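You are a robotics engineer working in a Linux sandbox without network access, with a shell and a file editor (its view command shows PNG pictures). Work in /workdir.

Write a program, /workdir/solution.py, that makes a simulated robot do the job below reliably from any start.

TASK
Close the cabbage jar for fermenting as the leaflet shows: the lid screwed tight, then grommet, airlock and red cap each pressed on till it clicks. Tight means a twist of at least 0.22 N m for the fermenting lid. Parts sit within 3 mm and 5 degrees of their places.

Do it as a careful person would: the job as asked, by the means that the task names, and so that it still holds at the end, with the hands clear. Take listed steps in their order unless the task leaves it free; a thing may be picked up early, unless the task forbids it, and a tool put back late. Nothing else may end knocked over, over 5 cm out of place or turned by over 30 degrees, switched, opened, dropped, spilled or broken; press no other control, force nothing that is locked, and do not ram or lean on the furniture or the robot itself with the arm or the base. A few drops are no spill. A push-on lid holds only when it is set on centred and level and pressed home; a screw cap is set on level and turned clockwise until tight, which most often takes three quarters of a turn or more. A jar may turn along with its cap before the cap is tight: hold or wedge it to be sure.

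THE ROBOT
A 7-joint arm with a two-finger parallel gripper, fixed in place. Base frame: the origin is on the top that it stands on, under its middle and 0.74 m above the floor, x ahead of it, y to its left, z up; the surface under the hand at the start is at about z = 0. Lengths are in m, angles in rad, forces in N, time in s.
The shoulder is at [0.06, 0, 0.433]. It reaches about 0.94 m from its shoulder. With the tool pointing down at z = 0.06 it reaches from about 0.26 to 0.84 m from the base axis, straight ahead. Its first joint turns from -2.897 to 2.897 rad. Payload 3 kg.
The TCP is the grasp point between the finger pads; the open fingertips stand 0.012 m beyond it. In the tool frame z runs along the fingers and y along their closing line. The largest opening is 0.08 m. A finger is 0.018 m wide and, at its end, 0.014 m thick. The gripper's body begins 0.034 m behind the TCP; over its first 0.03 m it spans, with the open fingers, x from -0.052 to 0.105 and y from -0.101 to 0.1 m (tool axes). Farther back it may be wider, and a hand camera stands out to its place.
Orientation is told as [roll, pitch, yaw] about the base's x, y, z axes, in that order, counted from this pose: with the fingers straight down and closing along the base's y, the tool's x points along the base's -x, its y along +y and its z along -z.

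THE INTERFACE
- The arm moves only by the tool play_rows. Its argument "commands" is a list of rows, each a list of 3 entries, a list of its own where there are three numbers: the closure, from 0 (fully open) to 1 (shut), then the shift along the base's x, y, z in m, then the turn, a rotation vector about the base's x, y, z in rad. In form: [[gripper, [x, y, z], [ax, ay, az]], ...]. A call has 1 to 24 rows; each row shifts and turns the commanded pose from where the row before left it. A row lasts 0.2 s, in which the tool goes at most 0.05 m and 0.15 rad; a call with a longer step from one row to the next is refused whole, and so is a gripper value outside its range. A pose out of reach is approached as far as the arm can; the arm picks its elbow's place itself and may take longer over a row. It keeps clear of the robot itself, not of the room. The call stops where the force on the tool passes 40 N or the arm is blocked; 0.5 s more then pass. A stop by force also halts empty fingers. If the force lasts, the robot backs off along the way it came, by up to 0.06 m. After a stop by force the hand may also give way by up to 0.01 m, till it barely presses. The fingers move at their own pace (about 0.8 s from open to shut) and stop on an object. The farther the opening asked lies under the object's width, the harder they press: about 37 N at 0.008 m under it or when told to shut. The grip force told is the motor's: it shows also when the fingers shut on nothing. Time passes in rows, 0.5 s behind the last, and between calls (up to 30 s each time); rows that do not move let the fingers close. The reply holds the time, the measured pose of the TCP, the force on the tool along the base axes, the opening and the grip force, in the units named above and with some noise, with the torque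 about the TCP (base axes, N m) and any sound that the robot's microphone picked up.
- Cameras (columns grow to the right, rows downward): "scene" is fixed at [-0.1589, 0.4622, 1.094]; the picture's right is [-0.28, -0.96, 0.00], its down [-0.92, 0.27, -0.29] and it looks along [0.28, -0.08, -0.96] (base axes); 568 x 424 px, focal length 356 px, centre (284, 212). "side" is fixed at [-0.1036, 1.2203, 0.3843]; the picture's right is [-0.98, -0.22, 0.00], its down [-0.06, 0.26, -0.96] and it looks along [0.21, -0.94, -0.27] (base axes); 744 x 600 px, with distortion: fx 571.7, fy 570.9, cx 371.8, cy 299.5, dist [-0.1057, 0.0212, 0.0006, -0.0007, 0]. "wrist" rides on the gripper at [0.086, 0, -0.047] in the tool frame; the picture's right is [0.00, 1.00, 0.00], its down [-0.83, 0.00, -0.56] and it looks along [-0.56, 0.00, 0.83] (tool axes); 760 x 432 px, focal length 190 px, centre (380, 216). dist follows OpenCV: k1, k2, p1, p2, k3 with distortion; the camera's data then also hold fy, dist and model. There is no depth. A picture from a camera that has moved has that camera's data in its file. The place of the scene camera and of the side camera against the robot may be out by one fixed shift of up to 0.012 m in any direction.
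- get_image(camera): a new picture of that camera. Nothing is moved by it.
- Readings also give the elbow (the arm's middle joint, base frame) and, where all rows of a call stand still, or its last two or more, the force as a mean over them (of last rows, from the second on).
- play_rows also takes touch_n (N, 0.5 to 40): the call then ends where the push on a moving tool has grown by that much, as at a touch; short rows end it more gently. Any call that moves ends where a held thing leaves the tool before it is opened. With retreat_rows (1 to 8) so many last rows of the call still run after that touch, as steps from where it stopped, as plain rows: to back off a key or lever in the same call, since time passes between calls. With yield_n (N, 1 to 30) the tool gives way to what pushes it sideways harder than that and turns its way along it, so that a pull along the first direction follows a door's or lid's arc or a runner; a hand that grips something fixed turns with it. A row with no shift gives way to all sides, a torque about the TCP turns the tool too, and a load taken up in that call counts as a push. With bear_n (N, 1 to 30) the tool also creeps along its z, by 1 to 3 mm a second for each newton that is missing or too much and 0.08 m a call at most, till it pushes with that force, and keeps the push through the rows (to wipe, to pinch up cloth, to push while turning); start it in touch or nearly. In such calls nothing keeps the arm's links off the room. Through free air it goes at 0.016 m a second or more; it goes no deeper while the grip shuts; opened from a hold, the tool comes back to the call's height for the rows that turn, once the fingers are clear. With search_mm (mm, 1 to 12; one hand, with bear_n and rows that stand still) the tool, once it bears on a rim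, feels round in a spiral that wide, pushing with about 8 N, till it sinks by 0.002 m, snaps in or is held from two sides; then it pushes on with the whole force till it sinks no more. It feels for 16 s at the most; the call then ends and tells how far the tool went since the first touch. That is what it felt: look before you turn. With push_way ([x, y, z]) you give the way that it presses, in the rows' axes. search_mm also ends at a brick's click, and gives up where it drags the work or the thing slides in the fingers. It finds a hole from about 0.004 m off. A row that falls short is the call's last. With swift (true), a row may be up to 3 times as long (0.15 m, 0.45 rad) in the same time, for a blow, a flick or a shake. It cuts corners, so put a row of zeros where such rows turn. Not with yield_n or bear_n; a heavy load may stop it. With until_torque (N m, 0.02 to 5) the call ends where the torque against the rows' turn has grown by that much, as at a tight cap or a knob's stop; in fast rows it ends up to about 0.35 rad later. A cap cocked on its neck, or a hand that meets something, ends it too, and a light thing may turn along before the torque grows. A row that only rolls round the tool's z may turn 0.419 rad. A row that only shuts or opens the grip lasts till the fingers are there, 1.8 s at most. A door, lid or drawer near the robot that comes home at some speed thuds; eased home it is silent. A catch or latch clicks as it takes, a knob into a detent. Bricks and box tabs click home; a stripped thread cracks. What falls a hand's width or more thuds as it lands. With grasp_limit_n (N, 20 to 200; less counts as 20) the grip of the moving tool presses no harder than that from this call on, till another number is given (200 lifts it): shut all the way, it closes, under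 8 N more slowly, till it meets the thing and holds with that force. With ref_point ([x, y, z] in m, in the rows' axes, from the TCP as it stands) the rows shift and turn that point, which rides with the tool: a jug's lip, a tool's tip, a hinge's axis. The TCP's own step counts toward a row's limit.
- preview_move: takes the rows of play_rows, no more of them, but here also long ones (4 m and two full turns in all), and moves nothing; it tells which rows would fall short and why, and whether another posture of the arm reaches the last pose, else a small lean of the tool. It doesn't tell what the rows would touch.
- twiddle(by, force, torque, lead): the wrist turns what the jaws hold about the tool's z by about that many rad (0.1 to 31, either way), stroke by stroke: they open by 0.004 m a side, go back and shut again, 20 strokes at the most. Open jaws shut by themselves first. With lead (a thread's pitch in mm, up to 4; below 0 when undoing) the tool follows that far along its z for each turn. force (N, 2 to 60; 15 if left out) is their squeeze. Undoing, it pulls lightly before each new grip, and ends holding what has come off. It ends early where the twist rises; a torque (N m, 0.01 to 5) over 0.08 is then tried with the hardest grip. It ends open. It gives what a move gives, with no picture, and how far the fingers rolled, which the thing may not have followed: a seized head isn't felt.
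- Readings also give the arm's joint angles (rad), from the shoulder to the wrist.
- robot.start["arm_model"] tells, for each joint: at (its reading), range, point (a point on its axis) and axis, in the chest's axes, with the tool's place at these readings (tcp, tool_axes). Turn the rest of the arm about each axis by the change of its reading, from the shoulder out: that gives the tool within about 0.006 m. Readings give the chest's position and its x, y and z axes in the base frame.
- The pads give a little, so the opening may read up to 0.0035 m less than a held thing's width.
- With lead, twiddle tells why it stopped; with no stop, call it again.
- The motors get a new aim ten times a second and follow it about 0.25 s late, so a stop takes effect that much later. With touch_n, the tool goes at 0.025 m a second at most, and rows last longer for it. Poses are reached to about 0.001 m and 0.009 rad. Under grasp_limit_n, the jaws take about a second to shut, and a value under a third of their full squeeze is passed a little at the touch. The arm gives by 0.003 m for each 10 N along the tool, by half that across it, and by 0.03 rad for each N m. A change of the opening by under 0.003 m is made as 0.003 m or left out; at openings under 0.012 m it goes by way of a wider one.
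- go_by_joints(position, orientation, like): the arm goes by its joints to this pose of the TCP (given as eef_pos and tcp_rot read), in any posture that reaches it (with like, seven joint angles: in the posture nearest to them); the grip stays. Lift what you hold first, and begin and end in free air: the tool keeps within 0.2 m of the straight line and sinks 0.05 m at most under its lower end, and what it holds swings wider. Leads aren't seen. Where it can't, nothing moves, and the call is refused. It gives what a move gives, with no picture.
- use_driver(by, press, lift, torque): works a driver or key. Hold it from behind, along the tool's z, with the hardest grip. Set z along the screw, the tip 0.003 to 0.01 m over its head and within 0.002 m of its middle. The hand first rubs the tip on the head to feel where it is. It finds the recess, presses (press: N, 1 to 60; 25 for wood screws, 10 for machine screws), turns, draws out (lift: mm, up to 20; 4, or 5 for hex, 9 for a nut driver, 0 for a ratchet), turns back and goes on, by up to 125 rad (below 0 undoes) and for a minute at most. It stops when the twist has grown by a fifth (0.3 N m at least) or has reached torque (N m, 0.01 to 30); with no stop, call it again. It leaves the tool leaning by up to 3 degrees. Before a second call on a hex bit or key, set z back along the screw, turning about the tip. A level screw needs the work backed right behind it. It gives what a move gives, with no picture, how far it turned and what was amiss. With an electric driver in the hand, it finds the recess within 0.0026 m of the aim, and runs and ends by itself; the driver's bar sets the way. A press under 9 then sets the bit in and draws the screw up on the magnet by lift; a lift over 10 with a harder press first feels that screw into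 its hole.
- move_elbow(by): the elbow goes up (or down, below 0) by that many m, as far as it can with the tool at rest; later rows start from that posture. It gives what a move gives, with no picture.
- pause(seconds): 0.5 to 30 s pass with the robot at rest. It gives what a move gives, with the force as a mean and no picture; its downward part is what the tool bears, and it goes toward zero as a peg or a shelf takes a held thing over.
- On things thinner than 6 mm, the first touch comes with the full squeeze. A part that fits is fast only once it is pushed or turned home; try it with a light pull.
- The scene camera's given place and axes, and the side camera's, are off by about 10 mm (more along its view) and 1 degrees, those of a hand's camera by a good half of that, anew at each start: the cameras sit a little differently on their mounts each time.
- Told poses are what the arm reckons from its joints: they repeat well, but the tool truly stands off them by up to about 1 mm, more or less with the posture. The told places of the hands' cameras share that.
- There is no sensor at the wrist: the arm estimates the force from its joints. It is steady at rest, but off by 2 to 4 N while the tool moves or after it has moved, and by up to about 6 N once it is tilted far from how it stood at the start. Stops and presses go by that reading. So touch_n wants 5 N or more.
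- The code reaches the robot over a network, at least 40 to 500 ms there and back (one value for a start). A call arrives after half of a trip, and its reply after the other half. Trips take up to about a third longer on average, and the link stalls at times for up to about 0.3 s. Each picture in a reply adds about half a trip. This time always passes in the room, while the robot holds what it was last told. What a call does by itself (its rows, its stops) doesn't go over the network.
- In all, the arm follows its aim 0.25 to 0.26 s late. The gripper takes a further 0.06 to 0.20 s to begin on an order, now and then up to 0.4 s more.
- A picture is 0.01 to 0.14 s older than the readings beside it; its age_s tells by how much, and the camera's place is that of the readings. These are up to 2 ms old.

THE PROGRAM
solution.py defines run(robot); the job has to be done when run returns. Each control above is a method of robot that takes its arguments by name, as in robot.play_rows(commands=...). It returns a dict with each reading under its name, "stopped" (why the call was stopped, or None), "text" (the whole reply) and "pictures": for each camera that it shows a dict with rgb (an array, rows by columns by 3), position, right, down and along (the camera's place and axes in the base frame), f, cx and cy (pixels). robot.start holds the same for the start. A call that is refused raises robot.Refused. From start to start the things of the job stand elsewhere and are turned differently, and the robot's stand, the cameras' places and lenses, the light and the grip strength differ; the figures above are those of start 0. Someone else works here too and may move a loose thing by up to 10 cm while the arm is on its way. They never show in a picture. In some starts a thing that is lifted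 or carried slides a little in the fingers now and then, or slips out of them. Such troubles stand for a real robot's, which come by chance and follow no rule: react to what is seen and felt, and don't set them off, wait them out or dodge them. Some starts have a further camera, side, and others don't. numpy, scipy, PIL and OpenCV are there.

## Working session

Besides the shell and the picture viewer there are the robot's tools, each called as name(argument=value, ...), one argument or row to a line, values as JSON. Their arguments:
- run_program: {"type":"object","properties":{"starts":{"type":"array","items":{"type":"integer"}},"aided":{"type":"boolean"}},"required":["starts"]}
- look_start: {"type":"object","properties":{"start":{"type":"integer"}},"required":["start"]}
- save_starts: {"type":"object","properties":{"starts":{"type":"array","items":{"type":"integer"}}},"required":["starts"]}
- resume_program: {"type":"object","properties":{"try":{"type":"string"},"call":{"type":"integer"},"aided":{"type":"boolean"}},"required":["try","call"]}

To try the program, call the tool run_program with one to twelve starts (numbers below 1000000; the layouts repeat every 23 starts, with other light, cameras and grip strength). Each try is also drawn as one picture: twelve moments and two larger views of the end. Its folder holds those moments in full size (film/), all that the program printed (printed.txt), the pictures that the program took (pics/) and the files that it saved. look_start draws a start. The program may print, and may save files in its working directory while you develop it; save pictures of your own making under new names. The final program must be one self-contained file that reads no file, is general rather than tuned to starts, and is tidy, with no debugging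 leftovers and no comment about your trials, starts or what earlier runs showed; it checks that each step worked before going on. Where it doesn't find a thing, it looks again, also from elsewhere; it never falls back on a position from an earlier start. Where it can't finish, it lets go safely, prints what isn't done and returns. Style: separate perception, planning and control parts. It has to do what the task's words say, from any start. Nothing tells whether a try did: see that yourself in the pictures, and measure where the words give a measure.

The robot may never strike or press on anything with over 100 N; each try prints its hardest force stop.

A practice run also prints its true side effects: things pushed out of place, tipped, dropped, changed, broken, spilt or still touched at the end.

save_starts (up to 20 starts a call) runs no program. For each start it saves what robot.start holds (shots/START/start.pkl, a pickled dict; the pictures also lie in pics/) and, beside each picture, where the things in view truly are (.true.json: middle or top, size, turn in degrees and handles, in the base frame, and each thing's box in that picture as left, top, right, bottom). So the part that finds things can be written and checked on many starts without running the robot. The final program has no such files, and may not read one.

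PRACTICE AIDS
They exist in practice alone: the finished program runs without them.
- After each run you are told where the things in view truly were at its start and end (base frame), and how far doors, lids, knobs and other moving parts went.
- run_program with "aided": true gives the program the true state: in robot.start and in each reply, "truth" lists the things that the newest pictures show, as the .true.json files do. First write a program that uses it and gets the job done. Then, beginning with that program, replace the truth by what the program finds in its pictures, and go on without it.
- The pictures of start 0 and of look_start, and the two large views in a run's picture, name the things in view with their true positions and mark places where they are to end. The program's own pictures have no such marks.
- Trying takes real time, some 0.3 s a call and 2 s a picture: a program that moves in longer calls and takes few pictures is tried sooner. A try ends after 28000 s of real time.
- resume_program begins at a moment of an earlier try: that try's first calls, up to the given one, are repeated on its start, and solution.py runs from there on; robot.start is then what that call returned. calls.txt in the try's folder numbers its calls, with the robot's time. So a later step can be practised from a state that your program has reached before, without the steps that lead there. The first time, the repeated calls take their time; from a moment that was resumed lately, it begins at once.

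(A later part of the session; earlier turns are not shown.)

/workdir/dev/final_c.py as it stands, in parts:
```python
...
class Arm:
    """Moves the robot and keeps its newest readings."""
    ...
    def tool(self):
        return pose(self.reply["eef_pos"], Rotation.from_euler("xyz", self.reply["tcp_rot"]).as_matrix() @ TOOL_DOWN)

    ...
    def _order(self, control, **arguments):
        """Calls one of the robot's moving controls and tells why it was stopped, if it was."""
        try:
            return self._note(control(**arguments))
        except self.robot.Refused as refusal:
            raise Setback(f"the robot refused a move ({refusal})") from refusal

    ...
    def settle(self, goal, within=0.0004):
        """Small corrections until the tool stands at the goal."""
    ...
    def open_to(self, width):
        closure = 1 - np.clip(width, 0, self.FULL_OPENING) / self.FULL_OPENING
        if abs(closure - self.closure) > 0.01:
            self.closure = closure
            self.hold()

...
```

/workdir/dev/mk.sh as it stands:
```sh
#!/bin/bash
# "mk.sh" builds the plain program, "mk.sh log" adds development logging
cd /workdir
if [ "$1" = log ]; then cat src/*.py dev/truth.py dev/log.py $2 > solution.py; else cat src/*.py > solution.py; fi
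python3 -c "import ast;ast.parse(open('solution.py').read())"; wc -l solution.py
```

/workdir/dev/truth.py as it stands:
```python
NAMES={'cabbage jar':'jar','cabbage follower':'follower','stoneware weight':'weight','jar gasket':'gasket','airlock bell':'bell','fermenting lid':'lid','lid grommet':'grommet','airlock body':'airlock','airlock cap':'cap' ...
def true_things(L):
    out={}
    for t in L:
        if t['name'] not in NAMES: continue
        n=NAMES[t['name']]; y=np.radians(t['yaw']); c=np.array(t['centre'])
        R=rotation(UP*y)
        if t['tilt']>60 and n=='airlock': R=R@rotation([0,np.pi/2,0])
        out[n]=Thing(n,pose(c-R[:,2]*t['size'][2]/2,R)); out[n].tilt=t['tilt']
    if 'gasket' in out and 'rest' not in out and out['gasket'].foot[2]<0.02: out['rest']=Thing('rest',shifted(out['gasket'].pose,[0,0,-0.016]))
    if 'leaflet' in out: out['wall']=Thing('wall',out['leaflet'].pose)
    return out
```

run_program(
  starts=[294,284,269,231,296,297,298,299,300,301,302,303],
  aided=true,
)

```text
start 294: the program ran to its end; ended at 730 s after 491 calls; force stops 0; side effects: none; picture: runs/111_start294/film.png
truly, at the start (base frame, m): cabbage jar middle [0.353, -0.09, 0.075], turned 144.0 degrees; cabbage follower middle [0.565, 0.129, 0.023], turned -103.0 degrees; stoneware weight middle [0.473, 0.311, 0.014], turned -81.0 degrees; jar gasket middle [0.691, -0.084, 0.018], turned -166.0 degrees; airlock bell middle [0.028, -0.218, 0.018], turned -110.0 degrees; fermenting lid middle [0.281, -0.303, 0.019], turned 110.0 degrees; lid grommet middle [0.459, -0.227, 0.009], turned 1.0 degrees; airlock body middle [0.326, 0.128, 0.018], turned 148.0 degrees; airlock cap middle [0.067, -0.322, 0.006], turned -3.0 degrees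; gasket rest middle [0.691, -0.084, 0.008], turned -166.0 degrees
truly, at the end (base frame, m): cabbage jar middle [0.352, -0.089, 0.075], turned 136.0 degrees; cabbage follower middle [0.352, -0.089, 0.115], turned -141.0 degrees; stoneware weight middle [0.351, -0.089, 0.111], turned -149.0 degrees; jar gasket middle [0.352, -0.089, 0.132], turned -132.0 degrees; airlock bell middle [0.352, -0.09, 0.208], turned -31.0 degrees; fermenting lid middle [0.352, -0.089, 0.153], turned -48.0 degrees; lid grommet middle [0.352, -0.089, 0.171], turned 5.0 degrees; airlock body middle [0.352, -0.089, 0.201], turned -14.0 degrees; airlock cap middle [0.352, -0.089, 0.239], turned 67.0 degrees; airlock block middle [0.177, -0.191, 0.012], turned -135.0 degrees
 699.2 [ 0.3526 -0.09    0.2537]
inspect cap t 701.9 [ 0.3529 -0.0903  0.2812]
  pic 70 fit cap 1 conf 0.83 moved [ 0.1 -0.2 -2. ] err [-1.2 -0.2 -2. ] tilt 0/0 w 0.0801
press_home cap t 710.7 [ 0.3507 -0.0891  0.3051]
   HEARD snap t 721.6 [0.351, -0.0888, 0.2565] [0.4, -1.6, 1.5]
   stop t 721.6 [0.351, -0.0888, 0.2565] [0.4, -1.6, 1.5] stopped in row 9: the force on the tool changed by as much as was aske
The jar is closed.
withdraw t 723.3 [ 0.3505 -0.0886  0.2867]
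FINAL follower 0.0/0 weight 1.0/0 gasket 0.0/0 lid 0.0/0 grommet 0.0/0 airlock 0.0/0 bell 1.0/0 cap 0.0/0
pics 71 calls 416
                                                                                                                                                                                                                                                                                                                                                                                                                                                                                                                                                                                                                                                                                                                                                                                                                                                                                                                                                                                                                                                                                                                                                                                                                                                                                                                                                                                                                                                                                                                                                                                                                                                                                                                                                                                                                                                                                                                                                                            .

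start 284: the program ran to its end; ended at 938 s after 504 calls; force stops 0; side effects: none; picture: runs/111_start284/film.png
truly, at the start (base frame, m): cabbage jar middle [0.312, 0.211, 0.075], turned -96.0 degrees; cabbage follower middle [0.111, 0.304, 0.023], turned -75.0 degrees; stoneware weight middle [0.266, 0.59, 0.014], turned -105.0 degrees; jar gasket middle [0.424, 0.464, 0.018], turned -84.0 degrees; airlock bell middle [0.281, -0.156, 0.018], turned 53.0 degrees; fermenting lid middle [0.377, 0.035, 0.019], turned -95.0 degrees; lid grommet middle [0.22, -0.211, 0.009], turned -138.0 degrees; airlock body middle [0.452, 0.205, 0.018], turned -119.0 degrees; airlock cap middle [0.434, -0.127, 0.006], turned -17.0 degrees; gasket rest middle [0.424, 0.464, 0.008], turned -84.0 degrees
truly, at the end (base frame, m): cabbage jar middle [0.31, 0.206, 0.075], turned -119.0 degrees; cabbage follower middle [0.312, 0.206, 0.115], turned -137.0 degrees; stoneware weight middle [0.311, 0.205, 0.111], turned -156.0 degrees; jar gasket middle [0.311, 0.206, 0.132], turned -123.0 degrees; airlock bell middle [0.311, 0.206, 0.208], turned 133.0 degrees; fermenting lid middle [0.31, 0.206, 0.153], turned 102.0 degrees; lid grommet middle [0.31, 0.206, 0.171], turned -48.0 degrees; airlock body middle [0.31, 0.206, 0.201], turned 29.0 degrees; airlock cap middle [0.31, 0.206, 0.237], turned 43.0 degrees; airlock block middle [0.26, -0.01, 0.012], turned -90.0 degrees
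1  0.1 -2.1] err [-0.2 -0.5 -2.1] tilt 2/0 w 0.0799
press_home cap t 905.0 [0.309  0.2051 0.3053]
   stop t 915.0 [0.309, 0.2055, 0.2564] [2.7, -0.1, 1.5] stopped in row 8: the force on the tool changed by as much as was aske
   HEARD snap t 923.5 [0.3092, 0.2056, 0.2549] [-0.1, 0.7, 8.5]
   press 0.0(+2,-1,1) 0.1(+2,-1,3) 0.2(+3,-1,5) 0.2(+3,-1,5) 0.3(+3,-2,8) 1.5(+0,+1,8) 1.4(+2,+1,3) -0.1(+2,-0,-0) catches 3
The jar is closed.
withdraw t 928.4 [0.3085 0.2049 0.2859]
FINAL follower 2.0/0 weight 1.4/0 gasket 1.0/0 lid 0.0/0 grommet 0.0/0 airlock 0.0/0 bell 1.0/0 cap 0.0/0
pics 71 calls 428
                                                                                                                                                                                                                                                                                                                                                                                                                                                                                                                                                                                                                                                                                                                                                                                                                                                                                                                                                                                                                                                                                                                                                                                                                                                                                                                                                                                                                                                                                                                                                                                                                                                                                                                                                                                                                                                                          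                                                                                                  .

start 269: the program ran to its end; ended at 1014 s after 571 calls; force stops 0; side effects: none; picture: runs/111_start269/film.png
truly, at the start (base frame, m): cabbage jar middle [0.343, -0.195, 0.075], turned -14.0 degrees; cabbage follower middle [0.261, 0.049, 0.023], turned -170.0 degrees; stoneware weight middle [0.204, 0.201, 0.014], turned 27.0 degrees; jar gasket middle [0.545, 0.02, 0.018], turned -124.0 degrees; airlock bell middle [0.24, -0.548, 0.018], turned 114.0 degrees; fermenting lid middle [0.32, -0.435, 0.019], turned 101.0 degrees; lid grommet middle [0.208, -0.247, 0.009], turned 110.0 degrees; airlock body middle [0.187, -0.56, 0.018], turned 2.0 degrees; airlock cap middle [0.489, -0.538, 0.006], turned -121.0 degrees; airlock block middle [0.184, -0.425, 0.012], turned -93.0 degrees
truly, at the end (base frame, m): cabbage jar middle [0.342, -0.195, 0.075], turned -16.0 degrees; cabbage follower middle [0.342, -0.195, 0.115], turned 138.0 degrees; stoneware weight middle [0.343, -0.195, 0.111], turned 16.0 degrees; jar gasket middle [0.342, -0.195, 0.132], turned 43.0 degrees; airlock bell middle [0.342, -0.195, 0.208], turned 152.0 degrees; fermenting lid middle [0.342, -0.195, 0.153], turned -60.0 degrees; lid grommet middle [0.342, -0.195, 0.171], turned -173.0 degrees; airlock body middle [0.342, -0.195, 0.201], turned -165.0 degrees; airlock cap middle [0.343, -0.195, 0.239], turned 58.0 degrees
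 959.4 [ 0.3439 -0.1954  0.2504]
inspect cap t 962.5 [ 0.3432 -0.195   0.2771]
  pic 79 fit cap 1 conf 0.84 moved [ 0.7  0.1 -0.1] err [ 0.1  0.1 -0.1] tilt 0/0 w 0.0799
press_home cap t 980.0 [ 0.342  -0.195   0.3048]
   HEARD snap t 996.2 [0.3424, -0.1951, 0.2571] [1.6, 1.7, 3.1]
   stop t 996.2 [0.3424, -0.1951, 0.2571] [1.6, 1.7, 3.1] stopped in row 7: the force on the tool changed by as much as was aske
The jar is closed.
withdraw t 998.4 [ 0.3426 -0.1949  0.2872]
FINAL follower 0.0/0 weight 1.0/0 gasket 0.0/0 lid 0.0/0 grommet 0.0/0 airlock 0.0/0 bell 0.0/0 cap 1.0/0
pics 80 calls 487
                                                                                                                                                                                                                                                                                                                                                                                                                                                                                                                                                                                                                                                                                                                                                                                                                                                                                                                                                                                                                                                                                                                                                                                                                                                                                                                                                                                                                                                                                                                                                                                                                                                                                                                                                                                                                                                                          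                                                                                                  .

start 231: the program ran to its end; ended at 806 s after 500 calls; force stops 0; side effects: none; picture: runs/111_start231/film.png
truly, at the start (base frame, m): cabbage jar middle [0.384, 0.254, 0.075], turned 30.0 degrees; cabbage follower middle [0.68, 0.282, 0.023], turned -153.0 degrees; stoneware weight middle [0.711, 0.521, 0.014], turned -83.0 degrees; jar gasket middle [0.768, 0.095, 0.018], turned -128.0 degrees; airlock bell middle [0.329, -0.219, 0.018], turned -61.0 degrees; fermenting lid middle [0.497, -0.05, 0.019], turned -173.0 degrees; lid grommet middle [0.3, -0.158, 0.009], turned 38.0 degrees; airlock body middle [0.575, 0.158, 0.018], turned -15.0 degrees; airlock cap middle [0.427, -0.173, 0.006], turned -139.0 degrees; airlock block middle [0.318, 0.021, 0.012], turned -135.0 degrees; sauerkraut leaflet middle [0.516, -0.338, 0.133], turned -137.0 degrees
truly, at the end (base frame, m): cabbage jar middle [0.383, 0.254, 0.075], turned 29.0 degrees; cabbage follower middle [0.383, 0.254, 0.115], turned -175.0 degrees; stoneware weight middle [0.383, 0.254, 0.111], turned 93.0 degrees; jar gasket middle [0.384, 0.253, 0.132], turned -151.0 degrees; airlock bell middle [0.384, 0.254, 0.208], turned -41.0 degrees; fermenting lid middle [0.383, 0.254, 0.153], turned 70.0 degrees; lid grommet middle [0.383, 0.254, 0.171], turned 108.0 degrees; airlock body middle [0.383, 0.254, 0.201], turned 38.0 degrees; airlock cap middle [0.383, 0.254, 0.239], turned -89.0 degrees; airlock block middle [0.318, 0.021, 0.012], turned -135.0 degrees
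]
let_go t 768.6 [0.3827 0.2538 0.2523]
inspect cap t 771.7 [0.3834 0.2537 0.2804]
  pic 69 fit cap 1 conf 0.84 moved [ 0.6  0.3 -0.8] err [ 0.6 -0.3 -0.8] tilt 1/0 w 0.0800
press_home cap t 784.8 [0.383  0.2532 0.3049]
   HEARD snap t 793.3 [0.3838, 0.2539, 0.2568] [-1.0, 1.6, -0.5]
   stop t 793.3 [0.3838, 0.2539, 0.2568] [-1.0, 1.6, -0.5] stopped in row 8: the force on the tool changed by as much as was aske
The jar is closed.
withdraw t 795.1 [0.3835 0.2534 0.2868]
FINAL follower 0.0/0 weight 0.0/0 gasket 1.4/0 lid 0.0/0 grommet 0.0/0 airlock 0.0/0 bell 1.0/0 cap 0.0/0
pics 70 calls 426
                                                                                                                                                                                                                                                                                                                                                                                                                                                                                                                                                                                                                                                                                                                                                                                                                                                                                                                                                                                                                                                                                                                                                                                                                                                                                                                                                                                                                                                                                                                                                                                                                                                                                                                                                                                                                                                                          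                                                                                                  .

start 296: the program ran to its end; ended at 991 s after 632 calls; force stops 0; side effects: none; picture: runs/111_start296/film.png
truly, at the start (base frame, m): cabbage jar middle [0.384, 0.086, 0.075], turned -84.0 degrees; cabbage follower middle [0.231, 0.268, 0.023], turned -147.0 degrees; stoneware weight middle [0.238, 0.513, 0.014], turned -165.0 degrees; jar gasket middle [0.444, 0.363, 0.018], turned -51.0 degrees; airlock bell middle [0.249, -0.266, 0.018], turned -43.0 degrees; fermenting lid middle [0.402, -0.11, 0.019], turned -124.0 degrees; lid grommet middle [0.36, -0.256, 0.009], turned -103.0 degrees; airlock body middle [0.244, 0.103, 0.018], turned -162.0 degrees; airlock cap middle [0.395, -0.325, 0.006], turned 140.0 degrees; gasket rest middle [0.444, 0.363, 0.008], turned -51.0 degrees
truly, at the end (base frame, m): cabbage jar middle [0.383, 0.086, 0.075], turned -85.0 degrees; cabbage follower middle [0.384, 0.086, 0.115], turned 162.0 degrees; stoneware weight middle [0.384, 0.086, 0.111], turned 134.0 degrees; jar gasket middle [0.383, 0.086, 0.132], turned 157.0 degrees; airlock bell middle [0.384, 0.086, 0.208], turned 39.0 degrees; fermenting lid middle [0.383, 0.086, 0.153], turned 95.0 degrees; lid grommet middle [0.383, 0.086, 0.171], turned -36.0 degrees; airlock body middle [0.383, 0.086, 0.201], turned 12.0 degrees; airlock cap middle [0.384, 0.086, 0.239], turned -173.0 degrees; airlock block middle [0.26, -0.11, 0.012], turned -90.0 degrees
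.9]
let_go t 942.1 [0.3838 0.0861 0.2503]
inspect cap t 945.0 [0.3829 0.0859 0.2784]
  pic 90 fit cap 1 conf 0.84 moved [ 0.2 -0.1 -0.9] err [-0.6  0.  -0.9] tilt 2/0 w 0.0801
press_home cap t 961.0 [0.3829 0.0852 0.305 ]
   HEARD snap t 973.4 [0.3833, 0.0847, 0.2566] [0.8, -1.6, 4.0]
   stop t 973.4 [0.3833, 0.0847, 0.2566] [0.8, -1.6, 4.0] stopped in row 8: the force on the tool changed by as much as was aske
The jar is closed.
withdraw t 975.2 [0.3825 0.0848 0.2863]
FINAL follower 1.0/0 weight 1.0/0 gasket 0.0/0 lid 0.0/0 grommet 0.0/0 airlock 0.0/0 bell 1.0/0 cap 1.0/0
pics 91 calls 537
                                                                                                                                                                                                                                                                                                                                                                                                                                                                                                                                                                                                                                                                                                                                                                                                                                                                                                                                                                                                                                                                                                                                                                                                                                                                                                                                                                                                                                                                                                                                                                                                                                                                                                                                                                                                                                                                          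                                                                                                  .

start 297: the program ran to its end; ended at 823 s after 527 calls; force stops 0; side effects: none; picture: runs/111_start297/film.png
truly, at the start (base frame, m): cabbage jar middle [0.12, 0.424, 0.075], turned 45.0 degrees; cabbage follower middle [0.339, 0.545, 0.023], turned 152.0 degrees; stoneware weight middle [0.106, 0.779, 0.014], turned -63.0 degrees; jar gasket middle [0.338, 0.778, 0.018], turned -74.0 degrees; airlock bell middle [0.369, 0.012, 0.018], turned -138.0 degrees; fermenting lid middle [0.37, 0.26, 0.019], turned -90.0 degrees; lid grommet middle [0.268, 0.109, 0.009], turned -78.0 degrees; airlock body middle [0.278, 0.399, 0.018], turned 73.0 degrees; airlock cap middle [0.343, 0.128, 0.006], turned 89.0 degrees; airlock block middle [0.21, 0.24, 0.012], turned -90.0 degrees; sauerkraut leaflet middle [0.596, 0.109, 0.133], turned -84.0 degrees
truly, at the end (base frame, m): cabbage jar middle [0.119, 0.422, 0.075], turned 40.0 degrees; cabbage follower middle [0.119, 0.423, 0.115], turned -173.0 degrees; stoneware weight middle [0.119, 0.422, 0.111], turned 100.0 degrees; jar gasket middle [0.118, 0.423, 0.132], turned 56.0 degrees; airlock bell middle [0.12, 0.423, 0.208], turned -58.0 degrees; fermenting lid middle [0.119, 0.422, 0.153], turned 166.0 degrees; lid grommet middle [0.119, 0.422, 0.171], turned -33.0 degrees; airlock body middle [0.119, 0.422, 0.201], turned 80.0 degrees; airlock cap middle [0.119, 0.422, 0.238], turned 91.0 degrees; airlock block middle [0.21, 0.24, 0.012], turned -90.0 degrees
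.1]
let_go t 780.5 [0.1192 0.422  0.2505]
inspect cap t 783.4 [0.1187 0.4217 0.2778]
  pic 70 fit cap 1 conf 0.80 moved [ 0.8  0.2 -1.3] err [ 0.7 -0.2 -0.3] tilt 0/0 w 0.0799
press_home cap t 800.6 [0.1186 0.4217 0.3056]
   HEARD snap t 810.2 [0.1189, 0.4225, 0.2573] [-3.3, 0.8, 1.3]
   stop t 810.2 [0.1189, 0.4225, 0.2573] [-3.3, 0.8, 1.3] stopped in row 9: the force on the tool changed by as much as was aske
The jar is closed.
withdraw t 812.3 [0.1187 0.422  0.2871]
FINAL follower 1.0/0 weight 0.0/0 gasket 1.4/0 lid 0.0/0 grommet 0.0/0 airlock 0.0/0 bell 1.4/0 cap 0.0/0
pics 71 calls 450
                                                                                                                                                                                                                                                                                                                                                                                                                                                                                                                                                                                                                                                                                                                                                                                                                                                                                                                                                                                                                                                                                                                                                                                                                                                                                                                                                                                                                                                                                                                                                                                                                                                                                                                                                                                                                                                                          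                                                                                                  .

start 298: the program ran to its end; ended at 775 s after 471 calls; force stops 0; side effects: none; picture: runs/111_start298/film.png
truly, at the start (base frame, m): cabbage jar middle [0.318, 0.411, 0.075], turned 141.0 degrees; cabbage follower middle [0.17, 0.616, 0.023], turned 3.0 degrees; stoneware weight middle [0.125, 0.786, 0.014], turned 39.0 degrees; jar gasket middle [0.331, 0.691, 0.018], turned -93.0 degrees; airlock bell middle [0.184, 0.395, 0.018], turned 24.0 degrees; fermenting lid middle [0.289, 0.176, 0.019], turned -6.0 degrees; lid grommet middle [0.289, -0.029, 0.009], turned -55.0 degrees; airlock body middle [0.08, 0.394, 0.018], turned -138.0 degrees; airlock cap middle [0.313, 0.042, 0.006], turned 154.0 degrees; sauerkraut leaflet middle [0.563, 0.142, 0.133], turned -90.0 degrees; airlock block middle [0.16, 0.19, 0.012], turned -90.0 degrees
truly, at the end (base frame, m): cabbage jar middle [0.317, 0.411, 0.075], turned 139.0 degrees; cabbage follower middle [0.317, 0.411, 0.115], turned 10.0 degrees; stoneware weight middle [0.317, 0.411, 0.111], turned -172.0 degrees; jar gasket middle [0.316, 0.411, 0.132], turned -75.0 degrees; airlock bell middle [0.317, 0.411, 0.208], turned -137.0 degrees; fermenting lid middle [0.317, 0.411, 0.153], turned -168.0 degrees; lid grommet middle [0.317, 0.411, 0.171], turned 14.0 degrees; airlock body middle [0.317, 0.411, 0.201], turned 43.0 degrees; airlock cap middle [0.317, 0.411, 0.239], turned -156.0 degrees; airlock block middle [0.16, 0.19, 0.012], turned -90.0 degrees
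. ]
let_go t 738.7 [0.3182 0.4129 0.252 ]
inspect cap t 741.6 [0.3184 0.4124 0.2798]
  pic 61 fit cap 1 conf 0.85 moved [-0.3 -0.4 -1.1] err [ 0.2 -0.7 -1.1] tilt 0/0 w 0.0800
press_home cap t 751.6 [0.3178 0.4104 0.3047]
   HEARD snap t 764.6 [0.3168, 0.4111, 0.2568] [-0.4, 0.1, 3.1]
   stop t 764.6 [0.3168, 0.4111, 0.2568] [-0.4, 0.1, 3.1] stopped in row 8: the force on the tool changed by as much as was aske
The jar is closed.
withdraw t 766.5 [0.3169 0.4109 0.2862]
FINAL follower 0.0/0 weight 0.0/0 gasket 1.0/0 lid 0.0/0 grommet 0.0/0 airlock 0.0/0 bell 0.0/0 cap 0.0/0
pics 62 calls 405
                                                                                                                                                                                                                                                                                                                                                                                                                                                                                                                                                                                                                                                                                                                                                                                                                                                                                                                                                                                                                                                                                                                                                                                                                                                                                                                                                                                                                                                                                                                                                                                                                                                                                                                                                                                                                                                                          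                                                                                                  .

start 299: the program ran to its end; ended at 868 s after 577 calls; force stops 0; side effects: none; picture: runs/111_start299/film.png
truly, at the start (base frame, m): cabbage jar middle [0.301, 0.401, 0.075], turned 179.0 degrees; cabbage follower middle [0.205, 0.611, 0.023], turned 84.0 degrees; stoneware weight middle [-0.009, 0.607, 0.014], turned -89.0 degrees; jar gasket middle [0.4, 0.6, 0.018], turned -111.0 degrees; airlock bell middle [0.295, -0.019, 0.018], turned 96.0 degrees; fermenting lid middle [0.376, 0.231, 0.019], turned -98.0 degrees; lid grommet middle [0.155, 0.397, 0.009], turned -143.0 degrees; airlock body middle [0.192, -0.027, 0.018], turned 5.0 degrees; airlock cap middle [0.155, 0.293, 0.006], turned -43.0 degrees; airlock block middle [0.21, 0.14, 0.012], turned -90.0 degrees; sauerkraut leaflet middle [0.585, 0.156, 0.133], turned -87.0 degrees; gasket rest middle [0.4, 0.6, 0.008], turned -111.0 degrees
truly, at the end (base frame, m): cabbage jar middle [0.3, 0.401, 0.075], turned 176.0 degrees; cabbage follower middle [0.301, 0.401, 0.115], turned 162.0 degrees; stoneware weight middle [0.301, 0.401, 0.111], turned -132.0 degrees; jar gasket middle [0.3, 0.402, 0.132], turned -92.0 degrees; airlock bell middle [0.301, 0.403, 0.208], turned 156.0 degrees; fermenting lid middle [0.3, 0.401, 0.153], turned 10.0 degrees; lid grommet middle [0.3, 0.401, 0.171], turned -159.0 degrees; airlock body middle [0.3, 0.401, 0.201], turned 71.0 degrees; airlock cap middle [0.301, 0.402, 0.239], turned -62.0 degrees; airlock block middle [0.21, 0.14, 0.012], turned -90.0 degrees
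 1.8]
let_go t 827.7 [0.3007 0.4028 0.2533]
inspect cap t 830.5 [0.2999 0.4026 0.2801]
  pic 79 fit cap 1 conf 0.84 moved [ 0.7 -0.2 -1.3] err [-0.4  0.1 -1.3] tilt 0/0 w 0.0799
press_home cap t 847.1 [0.2999 0.4022 0.3051]
   HEARD snap t 857.0 [0.3006, 0.4032, 0.2568] [0.5, 1.5, 1.9]
   stop t 857.0 [0.3006, 0.4032, 0.2568] [0.5, 1.5, 1.9] stopped in row 7: the force on the tool changed by as much as was aske
The jar is closed.
withdraw t 858.8 [0.3006 0.4029 0.287 ]
FINAL follower 1.0/0 weight 1.0/0 gasket 1.0/0 lid 0.0/0 grommet 0.0/0 airlock 0.0/0 bell 2.2/0 cap 1.4/0
pics 80 calls 493
                                                                                                                                                                                                                                                                                                                                                                                                                                                                                                                                                                                                                                                                                                                                                                                                                                                                                                                                                                                                                                                                                                                                                                                                                                                                                                                                                                                                                                                                                                                                                                                                                                                                                                                                                                                                                                                                          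                                                                                                  .

start 300: the program ran to its end; ended at 1023 s after 542 calls; force stops 0; side effects: none; picture: runs/111_start300/film.png
truly, at the start (base frame, m): cabbage jar middle [0.384, 0.254, 0.075], turned 30.0 degrees; cabbage follower middle [0.68, 0.282, 0.023], turned -153.0 degrees; stoneware weight middle [0.711, 0.521, 0.014], turned -83.0 degrees; jar gasket middle [0.768, 0.095, 0.018], turned -128.0 degrees; airlock bell middle [0.329, -0.219, 0.018], turned -61.0 degrees; fermenting lid middle [0.497, -0.05, 0.019], turned -173.0 degrees; lid grommet middle [0.3, -0.158, 0.009], turned 38.0 degrees; airlock body middle [0.575, 0.158, 0.018], turned -15.0 degrees; airlock cap middle [0.427, -0.173, 0.006], turned -139.0 degrees; airlock block middle [0.318, 0.021, 0.012], turned -135.0 degrees; gasket rest middle [0.768, 0.095, 0.008], turned -128.0 degrees
truly, at the end (base frame, m): cabbage jar middle [0.384, 0.254, 0.075], turned 29.0 degrees; cabbage follower middle [0.384, 0.254, 0.115], turned -27.0 degrees; stoneware weight middle [0.384, 0.254, 0.111], turned 36.0 degrees; jar gasket middle [0.385, 0.255, 0.132], turned -101.0 degrees; airlock bell middle [0.384, 0.254, 0.208], turned -121.0 degrees; fermenting lid middle [0.384, 0.254, 0.153], turned 106.0 degrees; lid grommet middle [0.384, 0.254, 0.171], turned 107.0 degrees; airlock body middle [0.384, 0.254, 0.201], turned 31.0 degrees; airlock cap middle [0.384, 0.254, 0.239], turned 161.0 degrees; airlock block middle [0.318, 0.021, 0.012], turned -135.0 degrees
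3]
let_go t 981.6 [0.3835 0.2542 0.251 ]
inspect cap t 984.9 [0.3835 0.2538 0.2788]
  pic 78 fit cap 1 conf 0.85 moved [-0.8  0.1 -0.5] err [-1.2  0.2 -0.5] tilt 1/0 w 0.0800
press_home cap t 996.0 [0.3836 0.2538 0.3051]
   HEARD snap t 1010.8 [0.3839, 0.2543, 0.257] [0.0, -1.3, 1.2]
   stop t 1010.8 [0.3839, 0.2543, 0.257] [0.0, -1.3, 1.2] stopped in row 9: the force on the tool changed by as much as was aske
The jar is closed.
withdraw t 1013.1 [0.3834 0.2538 0.2864]
FINAL follower 0.0/0 weight 0.0/0 gasket 1.4/0 lid 0.0/0 grommet 0.0/0 airlock 0.0/0 bell 0.0/0 cap 0.0/0
pics 79 calls 459
                                                                                                                                                                                                                                                                                                                                                                                                                                                                                                                                                                                                                                                                                                                                                                                                                                                                                                                                                                                                                                                                                                                                                                                                                                                                                                                                                                                                                                                                                                                                                                                                                                                                                                                                                                                                                                                                          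                                                                                                  .

start 301: the program ran to its end; ended at 914 s after 552 calls; force stops 0; side effects: none; picture: runs/111_start301/film.png
truly, at the start (base frame, m): cabbage jar middle [0.416, -0.09, 0.075], turned 156.0 degrees; cabbage follower middle [0.578, 0.126, 0.023], turned 92.0 degrees; stoneware weight middle [0.196, 0.075, 0.014], turned -142.0 degrees; jar gasket middle [0.34, 0.185, 0.018], turned -61.0 degrees; airlock bell middle [0.699, -0.471, 0.018], turned 60.0 degrees; fermenting lid middle [0.714, -0.143, 0.019], turned -30.0 degrees; lid grommet middle [0.67, -0.371, 0.009], turned 143.0 degrees; airlock body middle [0.829, -0.305, 0.018], turned -45.0 degrees; airlock cap middle [0.621, -0.051, 0.006], turned -153.0 degrees; airlock block middle [0.615, -0.247, 0.012], turned -45.0 degrees
truly, at the end (base frame, m): cabbage jar middle [0.415, -0.089, 0.075], turned 154.0 degrees; cabbage follower middle [0.415, -0.09, 0.115], turned -19.0 degrees; stoneware weight middle [0.415, -0.09, 0.111], turned -158.0 degrees; jar gasket middle [0.415, -0.09, 0.132], turned -23.0 degrees; airlock bell middle [0.415, -0.089, 0.208], turned -89.0 degrees; fermenting lid middle [0.415, -0.089, 0.153], turned -42.0 degrees; lid grommet middle [0.415, -0.089, 0.171], turned -46.0 degrees; airlock body middle [0.415, -0.089, 0.201], turned -6.0 degrees; airlock cap middle [0.415, -0.089, 0.239], turned -123.0 degrees
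78.3 [ 0.4154 -0.0899  0.2499]
inspect cap t 881.6 [ 0.4161 -0.09    0.2772]
  pic 80 fit cap 1 conf 0.85 moved [-1.2  0.8 -0.1] err [-1.  -0.2 -0.1] tilt 0/0 w 0.0800
press_home cap t 890.8 [ 0.4154 -0.0895  0.305 ]
   HEARD snap t 900.9 [0.4155, -0.0901, 0.2563] [-0.2, 1.2, 3.4]
   stop t 900.9 [0.4155, -0.0901, 0.2563] [-0.2, 1.2, 3.4] stopped in row 7: the force on the tool changed by as much as was aske
The jar is closed.
withdraw t 903.0 [ 0.4154 -0.0903  0.2869]
FINAL follower 1.0/0 weight 1.0/0 gasket 1.0/0 lid 0.0/0 grommet 0.0/0 airlock 0.0/0 bell 0.0/0 cap 0.0/0
pics 81 calls 467
                                                                                                                                                                                                                                                                                                                                                                                                                                                                                                                                                                                                                                                                                                                                                                                                                                                                                                                                                                                                                                                                                                                                                                                                                                                                                                                                                                                                                                                                                                                                                                                                                                                                                                                                                                                                                                                                          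                                                                                                  .

start 302: the program ran to its end; ended at 1581 s after 1021 calls; force stops 0; side effects: none; picture: runs/111_start302/film.png
truly, at the start (base frame, m): cabbage jar middle [0.681, 0.118, 0.075], turned -72.0 degrees; cabbage follower middle [0.537, 0.405, 0.023], turned 116.0 degrees; stoneware weight middle [0.715, 0.531, 0.014], turned 38.0 degrees; jar gasket middle [0.774, 0.381, 0.018], turned -140.0 degrees; airlock bell middle [0.459, 0.191, 0.018], turned -114.0 degrees; fermenting lid middle [0.49, 0.021, 0.019], turned -134.0 degrees; lid grommet middle [0.446, 0.319, 0.009], turned -89.0 degrees; airlock body middle [0.195, 0.122, 0.018], turned -79.0 degrees; airlock cap middle [0.358, -0.115, 0.006], turned 122.0 degrees
truly, at the end (base frame, m): cabbage jar middle [0.68, 0.118, 0.075], turned -74.0 degrees; cabbage follower middle [0.68, 0.118, 0.115], turned 173.0 degrees; stoneware weight middle [0.679, 0.119, 0.111], turned 54.0 degrees; jar gasket middle [0.681, 0.118, 0.132], turned -139.0 degrees; airlock bell middle [0.68, 0.118, 0.208], turned -104.0 degrees; fermenting lid middle [0.68, 0.118, 0.153], turned 173.0 degrees; lid grommet middle [0.68, 0.118, 0.171], turned -26.0 degrees; airlock body middle [0.68, 0.118, 0.201], turned -47.0 degrees; airlock cap middle [0.68, 0.118, 0.237], turned 155.0 degrees; airlock block middle [0.318, 0.092, 0.012], turned -135.0 degrees
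0800
press_home cap t 1538.9 [0.68   0.1179 0.3047]
   stop t 1554.6 [0.6801, 0.1178, 0.2565] [-1.5, -0.6, -0.4] stopped in row 9: the force on the tool changed by as much as was aske
   HEARD snap t 1565.8 [0.6802, 0.118, 0.2551] [-2.1, -1.1, 8.6]
   press 0.0(-1,-0,-0) 0.1(-2,-0,1) 0.2(-2,-0,3) 0.2(-1,-0,3) 0.2(-3,-0,5) 0.3(-2,-0,6) 0.4(-2,-0,8) 0.4(-2,-0,8) 1.4(-2,-1,8) 1.2(+0,-0,3) 0.4(-1,-0,-1) catches 3
The jar is closed.
withdraw t 1570.4 [0.6797 0.118  0.2862]
FINAL follower 0.0/0 weight 1.4/0 gasket 1.0/0 lid 0.0/0 grommet 0.0/0 airlock 0.0/0 bell 0.0/0 cap 0.0/0
pics 162 calls 855
                                                                                                                                                                                                                                                                                                                                                                                                                                                                                                                                                                                                                                                                                                                                                                                                                                                                                                                                                                                                                                                                                                                                                                                                                                                                                                                                                                                                                                                                                                                                                                                                                                                                                                                                                                                                                                                                          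                                                                                                  .

start 303: the program ran to its end; ended at 1066 s after 614 calls; force stops 0; side effects: none; picture: runs/111_start303/film.png
truly, at the start (base frame, m): cabbage jar middle [0.424, 0.144, 0.075], turned 98.0 degrees; cabbage follower middle [0.197, 0.18, 0.023], turned -114.0 degrees; stoneware weight middle [0.251, 0.387, 0.014], turned -7.0 degrees; jar gasket middle [0.473, 0.382, 0.018], turned -70.0 degrees; airlock bell middle [0.223, -0.32, 0.018], turned 30.0 degrees; fermenting lid middle [0.407, -0.058, 0.019], turned 52.0 degrees; lid grommet middle [0.368, -0.192, 0.009], turned -51.0 degrees; airlock body middle [0.21, 0.044, 0.018], turned -62.0 degrees; airlock cap middle [0.286, -0.247, 0.006], turned 24.0 degrees; sauerkraut leaflet middle [0.644, -0.053, 0.133], turned -89.0 degrees; airlock block middle [0.26, -0.11, 0.012], turned -90.0 degrees; gasket rest middle [0.473, 0.382, 0.008], turned -70.0 degrees
truly, at the end (base frame, m): cabbage jar middle [0.424, 0.144, 0.075], turned 96.0 degrees; cabbage follower middle [0.424, 0.145, 0.115], turned -155.0 degrees; stoneware weight middle [0.425, 0.144, 0.111], turned -130.0 degrees; jar gasket middle [0.424, 0.144, 0.132], turned -171.0 degrees; airlock bell middle [0.424, 0.144, 0.208], turned 20.0 degrees; fermenting lid middle [0.424, 0.144, 0.153], turned -170.0 degrees; lid grommet middle [0.424, 0.144, 0.171], turned 88.0 degrees; airlock body middle [0.424, 0.144, 0.201], turned 30.0 degrees; airlock cap middle [0.424, 0.144, 0.237], turned -135.0 degrees; sauerkraut leaflet middle [0.644, -0.053, 0.133], turned -89.0 degrees
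 tilt 1/0 w 0.0799
press_home cap t 1020.5 [0.4232 0.1426 0.3052]
   stop t 1034.2 [0.4235, 0.1425, 0.2565] [-0.7, 0.3, 2.6] stopped in row 8: the force on the tool changed by as much as was aske
   HEARD snap t 1045.3 [0.4233, 0.143, 0.2553] [0.4, -1.2, 11.7]
   press 0.0(-1,+1,2) 0.1(-1,+1,4) 0.1(-1,+1,4) 0.2(-1,+1,6) 0.3(-1,-1,8) 0.4(-1,+0,10) 0.4(-1,-0,10) 1.2(+0,-1,12) 1.1(-1,-0,6) 0.1(-1,-0,-0) catches 3
The jar is closed.
withdraw t 1050.2 [0.4233 0.1429 0.286 ]
FINAL follower 1.0/0 weight 1.0/0 gasket 0.0/0 lid 0.0/0 grommet 0.0/0 airlock 0.0/0 bell 0.0/0 cap 0.0/0
pics 79 calls 531
                                                                                                                                                                                                                                                                                                                                                                                                                                                                                                                                                                                                                                                                                                                                                                                                                                                                                                                                                                                                                                                                                                                                                                                                                                                                                                                                                                                                                                                                                                                                                                                                                                                                                                                                                                                                                                                                          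                                                                                                  .
```

```bash
cd /workdir && for d in runs/111_*; do echo == $d; grep "^TWIST\|^[a-z]*: " $d/printed.txt | cut -c1-150; done
```

```text
== runs/111_start231
TWIST 6.3 False 6.283 None jar moved 0.0 turned 0 lid 357
TWIST 6.3 True 3.281 the twist at the wri jar moved 1.0 turned -1 lid 181
TWIST 0.5 True 0.017 the twist at the wri jar moved 1.0 turned -1 lid 180
== runs/111_start269
TWIST 6.3 False 6.283 None jar moved 0.0 turned 0 lid 1
TWIST 6.3 True 3.124 the twist at the wri jar moved 0.0 turned -2 lid 180
TWIST 0.5 False 0.506 None jar moved 1.0 turned -2 lid 181
== runs/111_start284
TWIST 6.3 False 6.283 None jar moved 0.0 turned 0 lid 0
TWIST 6.3 False 6.283 None jar moved 0.0 turned -9 lid 179
TWIST 6.3 True 3.491 the twist at the wri jar moved 4.1 turned -21 lid 180
TWIST 0.5 False 0.506 None jar moved 5.4 turned -23 lid 179
== runs/111_start294
TWIST 6.3 False 6.283 None jar moved 0.0 turned 0 lid 0
TWIST 6.3 True 2.967 the twist at the wri jar moved 1.4 turned -4 lid 181
TWIST 0.5 True 0.017 the twist at the wri jar moved 1.4 turned -8 lid 181
bell: it has slipped out of the fingers
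== runs/111_start296
gasket: it has slipped out of the fingers
TWIST 6.3 False 6.283 None jar moved 0.0 turned 0 lid 1
TWIST 6.3 True 2.862 the twist at the wri jar moved 0.0 turned -1 lid 180
TWIST 0.5 True 0.035 the twist at the wri jar moved 1.0 turned -1 lid 180
grommet: it has slipped out of the fingers
== runs/111_start297
TWIST 6.3 False 6.283 None jar moved 0.0 turned 0 lid 0
TWIST 6.3 True 3.665 the twist at the wri jar moved 2.2 turned -4 lid 180
TWIST 0.5 True 0.017 the twist at the wri jar moved 2.2 turned -5 lid 180
grommet: it is not in the hand
== runs/111_start298
TWIST 6.3 False 6.283 None jar moved 0.0 turned 0 lid 0
TWIST 6.3 True 2.88 the twist at the wri jar moved 0.0 turned -1 lid 180
TWIST 0.5 True 0.279 the twist at the wri jar moved 1.0 turned -2 lid 180
== runs/111_start299
TWIST 6.3 False 6.283 None jar moved 0.0 turned 0 lid 0
TWIST 6.3 True 3.211 the twist at the wri jar moved 1.0 turned -3 lid 179
TWIST 0.5 True 0.017 the twist at the wri jar moved 1.0 turned -3 lid 180
grommet: it is not in the hand
== runs/111_start300
follower: it is not where it was
TWIST 6.3 False 6.283 None jar moved 0.0 turned 0 lid 2
TWIST 6.3 True 3.159 the twist at the wri jar moved 0.0 turned -1 lid 181
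TWIST 0.5 True 0.017 the twist at the wri jar moved 0.0 turned -1 lid 181
== runs/111_start301
TWIST 6.3 False 6.283 None jar moved 0.0 turned 0 lid 1
TWIST 6.3 True 3.159 the twist at the wri jar moved 1.0 turned -1 lid 179
TWIST 0.5 True 0.279 the twist at the wri jar moved 1.4 turned -3 lid 179
== runs/111_start302
gasket: it has slipped out of the fingers
gasket: it does not sit right
gasket: it met something above the jar
gasket: it caught on an edge
lid: it has slipped out of the fingers
TWIST 6.3 False 6.283 None jar moved 0.0 turned 0 lid 1
TWIST 6.3 True 2.827 the twist at the wri jar moved 1.0 turned -2 lid 181
TWIST 0.5 True 0.0 the twist at the wri jar moved 1.0 turned -2 lid 181
airlock: it has slipped out of the fingers
airlock: it has slipped out of the fingers
cap: it is not in the hand
== runs/111_start303
TWIST 6.3 False 6.283 None jar moved 0.0 turned 0 lid 359
TWIST 6.3 True 3.124 the twist at the wri jar moved 0.0 turned -2 lid 181
TWIST 0.5 True 0.0 the twist at the wri jar moved 0.0 turned -2 lid 181
```

```bash
cd /workdir && grep twiddle runs/111_start284/calls.txt runs/111_start294/calls.txt runs/111_start269/calls.txt; cat > /tmp/probe_tw2.py <<'EOF'
def run(robot):
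    arm=Arm(robot)
    def rel():
        o=robot.get_image(camera='wrist'); T={NAMES.get(t['name']):t for t in o.get('truth',[])}
        return np.array(T['jar']['centre'][:2]),T['jar']['yaw'],(T['jar']['yaw']-T['lid']['yaw'])%360
    z=arm.tool.copy(); r0=rel()
    for force in (15,30,22,40)*3:
        a=rel()
        s=arm._order(robot.twiddle,by=4.5,force=force,torque=0.36,lead=4.0); b=rel(); ro=arm.reply.get('fingers rolled')
        s2=arm._order(robot.twiddle,by=0.5,force=force,torque=0.36,lead=4.0); c=rel()
        print('F',force,(s or '')[:12],ro,'jar %.1f/%d lid %d'%(1000*np.linalg.norm(b[0]-a[0]),b[1]-a[1],(b[2]-r0[2])%360),'| then',(s2 or '')[:12],arm.reply.get('fingers rolled'),'jar %.1f/%d lid %d'%(1000*np.linalg.norm(c[0]-b[0]),c[1]-b[1],(c[2]-r0[2])%360))
        arm._order(robot.twiddle,by=-1.5,force=50,lead=-4.0)
        arm.closure=1-arm.opening/0.08; arm.open_to(0.06)
        c=rel(); g=arm.tool.copy(); g[:3,3]=[*c[0],0.1715]; arm.settle(g)
    print(' '*1900+'.')
EOF
dev/mk.sh log /tmp/probe_tw2.py
```

```text
runs/111_start284/calls.txt:201 378.9 s twiddle
runs/111_start284/calls.txt:205 416.1 s twiddle
runs/111_start284/calls.txt:209 468.2 s twiddle
runs/111_start284/calls.txt:213 479.4 s twiddle
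runs/111_start294/calls.txt:205 324.4 s twiddle
runs/111_start294/calls.txt:209 353.7 s twiddle
runs/111_start294/calls.txt:213 369.2 s twiddle
runs/111_start269/calls.txt:321 567.7 s twiddle
runs/111_start269/calls.txt:325 599.1 s twiddle
runs/111_start269/calls.txt:329 617.4 s twiddle
2278 solution.py
```

resume_program(
  try="111_start284",
  call=204,
  aided=true,
)

```text
start 284: the program ran to its end; ended at 935 s after 141 calls; force stops 14, the hardest at 66 N; side effects: none; picture: runs/112_start284/film.png
truly, at the start (base frame, m): cabbage jar middle [0.312, 0.211, 0.075], turned -96.0 degrees; cabbage follower middle [0.111, 0.304, 0.023], turned -75.0 degrees; stoneware weight middle [0.266, 0.59, 0.014], turned -105.0 degrees; jar gasket middle [0.424, 0.464, 0.018], turned -84.0 degrees; airlock bell middle [0.281, -0.156, 0.018], turned 53.0 degrees; fermenting lid middle [0.377, 0.035, 0.019], turned -95.0 degrees; lid grommet middle [0.22, -0.211, 0.009], turned -138.0 degrees; airlock body middle [0.452, 0.205, 0.018], turned -119.0 degrees; airlock cap middle [0.434, -0.127, 0.006], turned -17.0 degrees; gasket rest middle [0.424, 0.464, 0.008], turned -84.0 degrees
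truly, at the end (base frame, m): cabbage jar middle [0.244, 0.172, 0.075], turned -143.0 degrees; cabbage follower middle [0.246, 0.173, 0.115], turned -161.0 degrees; stoneware weight middle [0.247, 0.173, 0.111], turned 179.0 degrees; jar gasket middle [0.245, 0.173, 0.132], turned -148.0 degrees; airlock bell middle [0.281, -0.156, 0.018], turned 53.0 degrees; fermenting lid middle [0.244, 0.172, 0.153], turned 78.0 degrees; lid grommet middle [0.22, -0.211, 0.009], turned -138.0 degrees; airlock body middle [0.452, 0.205, 0.018], turned -119.0 degrees; airlock cap middle [0.434, -0.127, 0.006], turned -17.0 degrees; airlock block middle [0.26, -0.01, 0.012], turned -90.0 degrees; gasket rest middle [0.423, 0.463, 0.008], turned -84.0 degrees
1703] [3.1, 0.2, 0.8] the arm has no room for the strokes
F 22 the arm has  0.0 jar 0.0/0 lid 179 | then the arm has  0.0 jar 0.0/0 lid 179
   stop t 874.9 [0.2435, 0.1694, 0.1703] [1.2, -0.6, 0.1] the arm has no room for the strokes
   stop t 904.4 [0.2435, 0.1699, 0.1701] [-2.4, 0.1, 8.2] the arm has no room for the strokes
   stop t 924.8 [0.2435, 0.1706, 0.1699] [1.9, -0.1, 2.6] the arm has no room for the strokes
F 40 the arm has  0.0 jar 0.0/0 lid 179 | then the arm has  0.0 jar 1.0/0 lid 179
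   stop t 929.2 [0.2436, 0.1709, 0.1699] [-1.4, 0.1, 7.6] the arm has no room for the strokes
                                                                                                                                                                                                                                                                                                                                                                                                                                                                                                                                                                                                                                                                                                                                                                                                                                                                                                                                                                                                                                                                                                                                                                                                                                                                                                                                                                                                                                                                                                                                                                                                                                                                                                                                                                                                                                                                                                                                                                            .
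```

resume_program(
  try="111_start294",
  call=208,
  aided=true,
)

```text
start 294: the program ran to its end; ended at 955 s after 138 calls; force stops 0; side effects: none; picture: runs/113_start294/film.png
truly, at the start (base frame, m): cabbage jar middle [0.353, -0.09, 0.075], turned 144.0 degrees; cabbage follower middle [0.565, 0.129, 0.023], turned -103.0 degrees; stoneware weight middle [0.473, 0.311, 0.014], turned -81.0 degrees; jar gasket middle [0.691, -0.084, 0.018], turned -166.0 degrees; airlock bell middle [0.028, -0.218, 0.018], turned -110.0 degrees; fermenting lid middle [0.281, -0.303, 0.019], turned 110.0 degrees; lid grommet middle [0.459, -0.227, 0.009], turned 1.0 degrees; airlock body middle [0.326, 0.128, 0.018], turned 148.0 degrees; airlock cap middle [0.067, -0.322, 0.006], turned -3.0 degrees; gasket rest middle [0.691, -0.084, 0.008], turned -166.0 degrees
truly, at the end (base frame, m): cabbage jar middle [0.344, -0.093, 0.075], turned 67.0 degrees; cabbage follower middle [0.344, -0.094, 0.115], turned 150.0 degrees; stoneware weight middle [0.344, -0.094, 0.111], turned 142.0 degrees; jar gasket middle [0.344, -0.094, 0.132], turned 160.0 degrees; airlock bell middle [0.028, -0.218, 0.018], turned -110.0 degrees; fermenting lid middle [0.344, -0.093, 0.153], turned -85.0 degrees; lid grommet middle [0.459, -0.227, 0.009], turned 1.0 degrees; airlock body middle [0.326, 0.128, 0.018], turned 148.0 degrees; airlock cap middle [0.067, -0.322, 0.006], turned -3.0 degrees; airlock block middle [0.177, -0.191, 0.012], turned -135.0 degrees; gasket rest middle [0.691, -0.083, 0.008], turned -166.0 degrees; sauerkraut leaflet middle [0.399, -0.51, 0.133], turned -130.0 degrees
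 asked for
F 30 the twist at 1.1 jar 1.0/-11 lid 177 | then the twist at 0.14 jar 1.0/-9 lid 182
   stop t 874.8 [0.3414, -0.0922, 0.1706] [1.3, -1.1, -0.6] the twist at the wrist rose to the torque asked for
F 22 the twist at 1.536 jar 1.4/-16 lid 179 | then  0.506 jar 2.2/-20 lid 181
   stop t 922.3 [0.3402, -0.0901, 0.1704] [2.2, -1.7, -0.1] the twist at the wrist rose to the torque asked for
   stop t 934.7 [0.3404, -0.0897, 0.1703] [1.5, -0.6, -1.1] the twist at the wrist rose to the torque asked for
F 40 the twist at 1.117 jar 1.0/-9 lid 177 | then the twist at 0.017 jar 0.0/1 lid 180
                                                                                                                                                                                                                                                                                                                                                                                                                                                                                                                                                                                                                                                                                                                                                                                                                                                                                                                                                                                                                                                                                                                                                                                                                                                                                                                                                                                                                                                                                                                                                                                                                                                                                                                                                                                                                                                                          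                                                                                                  .
```

resume_program(
  try="111_start269",
  call=324,
  aided=true,
)

```text
start 269: the program ran to its end; ended at 811 s after 141 calls; force stops 8, the hardest at 77 N; side effects: none; picture: runs/114_start269/film.png
truly, at the start (base frame, m): cabbage jar middle [0.343, -0.195, 0.075], turned -14.0 degrees; cabbage follower middle [0.261, 0.049, 0.023], turned -170.0 degrees; stoneware weight middle [0.204, 0.201, 0.014], turned 27.0 degrees; jar gasket middle [0.545, 0.02, 0.018], turned -124.0 degrees; airlock bell middle [0.24, -0.548, 0.018], turned 114.0 degrees; fermenting lid middle [0.32, -0.435, 0.019], turned 101.0 degrees; lid grommet middle [0.208, -0.247, 0.009], turned 110.0 degrees; airlock body middle [0.187, -0.56, 0.018], turned 2.0 degrees; airlock cap middle [0.489, -0.538, 0.006], turned -121.0 degrees; airlock block middle [0.184, -0.425, 0.012], turned -93.0 degrees
truly, at the end (base frame, m): cabbage jar middle [0.288, -0.168, 0.075], turned -68.0 degrees; cabbage follower middle [0.289, -0.169, 0.115], turned 86.0 degrees; stoneware weight middle [0.289, -0.17, 0.111], turned -35.0 degrees; jar gasket middle [0.289, -0.169, 0.132], turned -9.0 degrees; airlock bell middle [0.24, -0.548, 0.018], turned 114.0 degrees; fermenting lid middle [0.288, -0.168, 0.153], turned -111.0 degrees; lid grommet middle [0.208, -0.247, 0.009], turned 110.0 degrees; airlock body middle [0.187, -0.56, 0.018], turned 2.0 degrees; airlock cap middle [0.489, -0.538, 0.006], turned -121.0 degrees; airlock block middle [0.184, -0.425, 0.012], turned -93.0 degrees; gasket rest middle [0.545, 0.02, 0.008], turned -124.0 degrees
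791.8 [0.2894, -0.1678, 0.1709] [-0.4, 0.8, 1.0] the wrist has no room to roll
F 22 the wrist ha 0.0 jar 0.0/0 lid 180 | then the wrist ha 0.0 jar 0.0/0 lid 180
   stop t 793.3 [0.2894, -0.1678, 0.1709] [-0.1, 0.4, 0.0] the wrist has no room to roll
   stop t 801.3 [0.2894, -0.1678, 0.1708] [-0.8, 0.5, 1.1] the wrist has no room to roll
   stop t 802.8 [0.2894, -0.1678, 0.1708] [0.3, 0.8, 0.6] the wrist has no room to roll
F 40 the wrist ha 0.0 jar 0.0/0 lid 180 | then the wrist ha 0.0 jar 0.0/0 lid 180
   stop t 804.2 [0.2894, -0.1678, 0.1708] [-0.8, 0.7, 0.6] the wrist has no room to roll
                                                                                                                                                                                                                                                                                                                                                                                                                                                                                                                                                                                                                                                                                                                                                                                                                                                                                                                                                                                                                                                                                                                                                                                                                                                                                                                                                                                                                                                                                                                                                                                                                                                                                                                                                                                                                                                                          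                                                                                                  .
```

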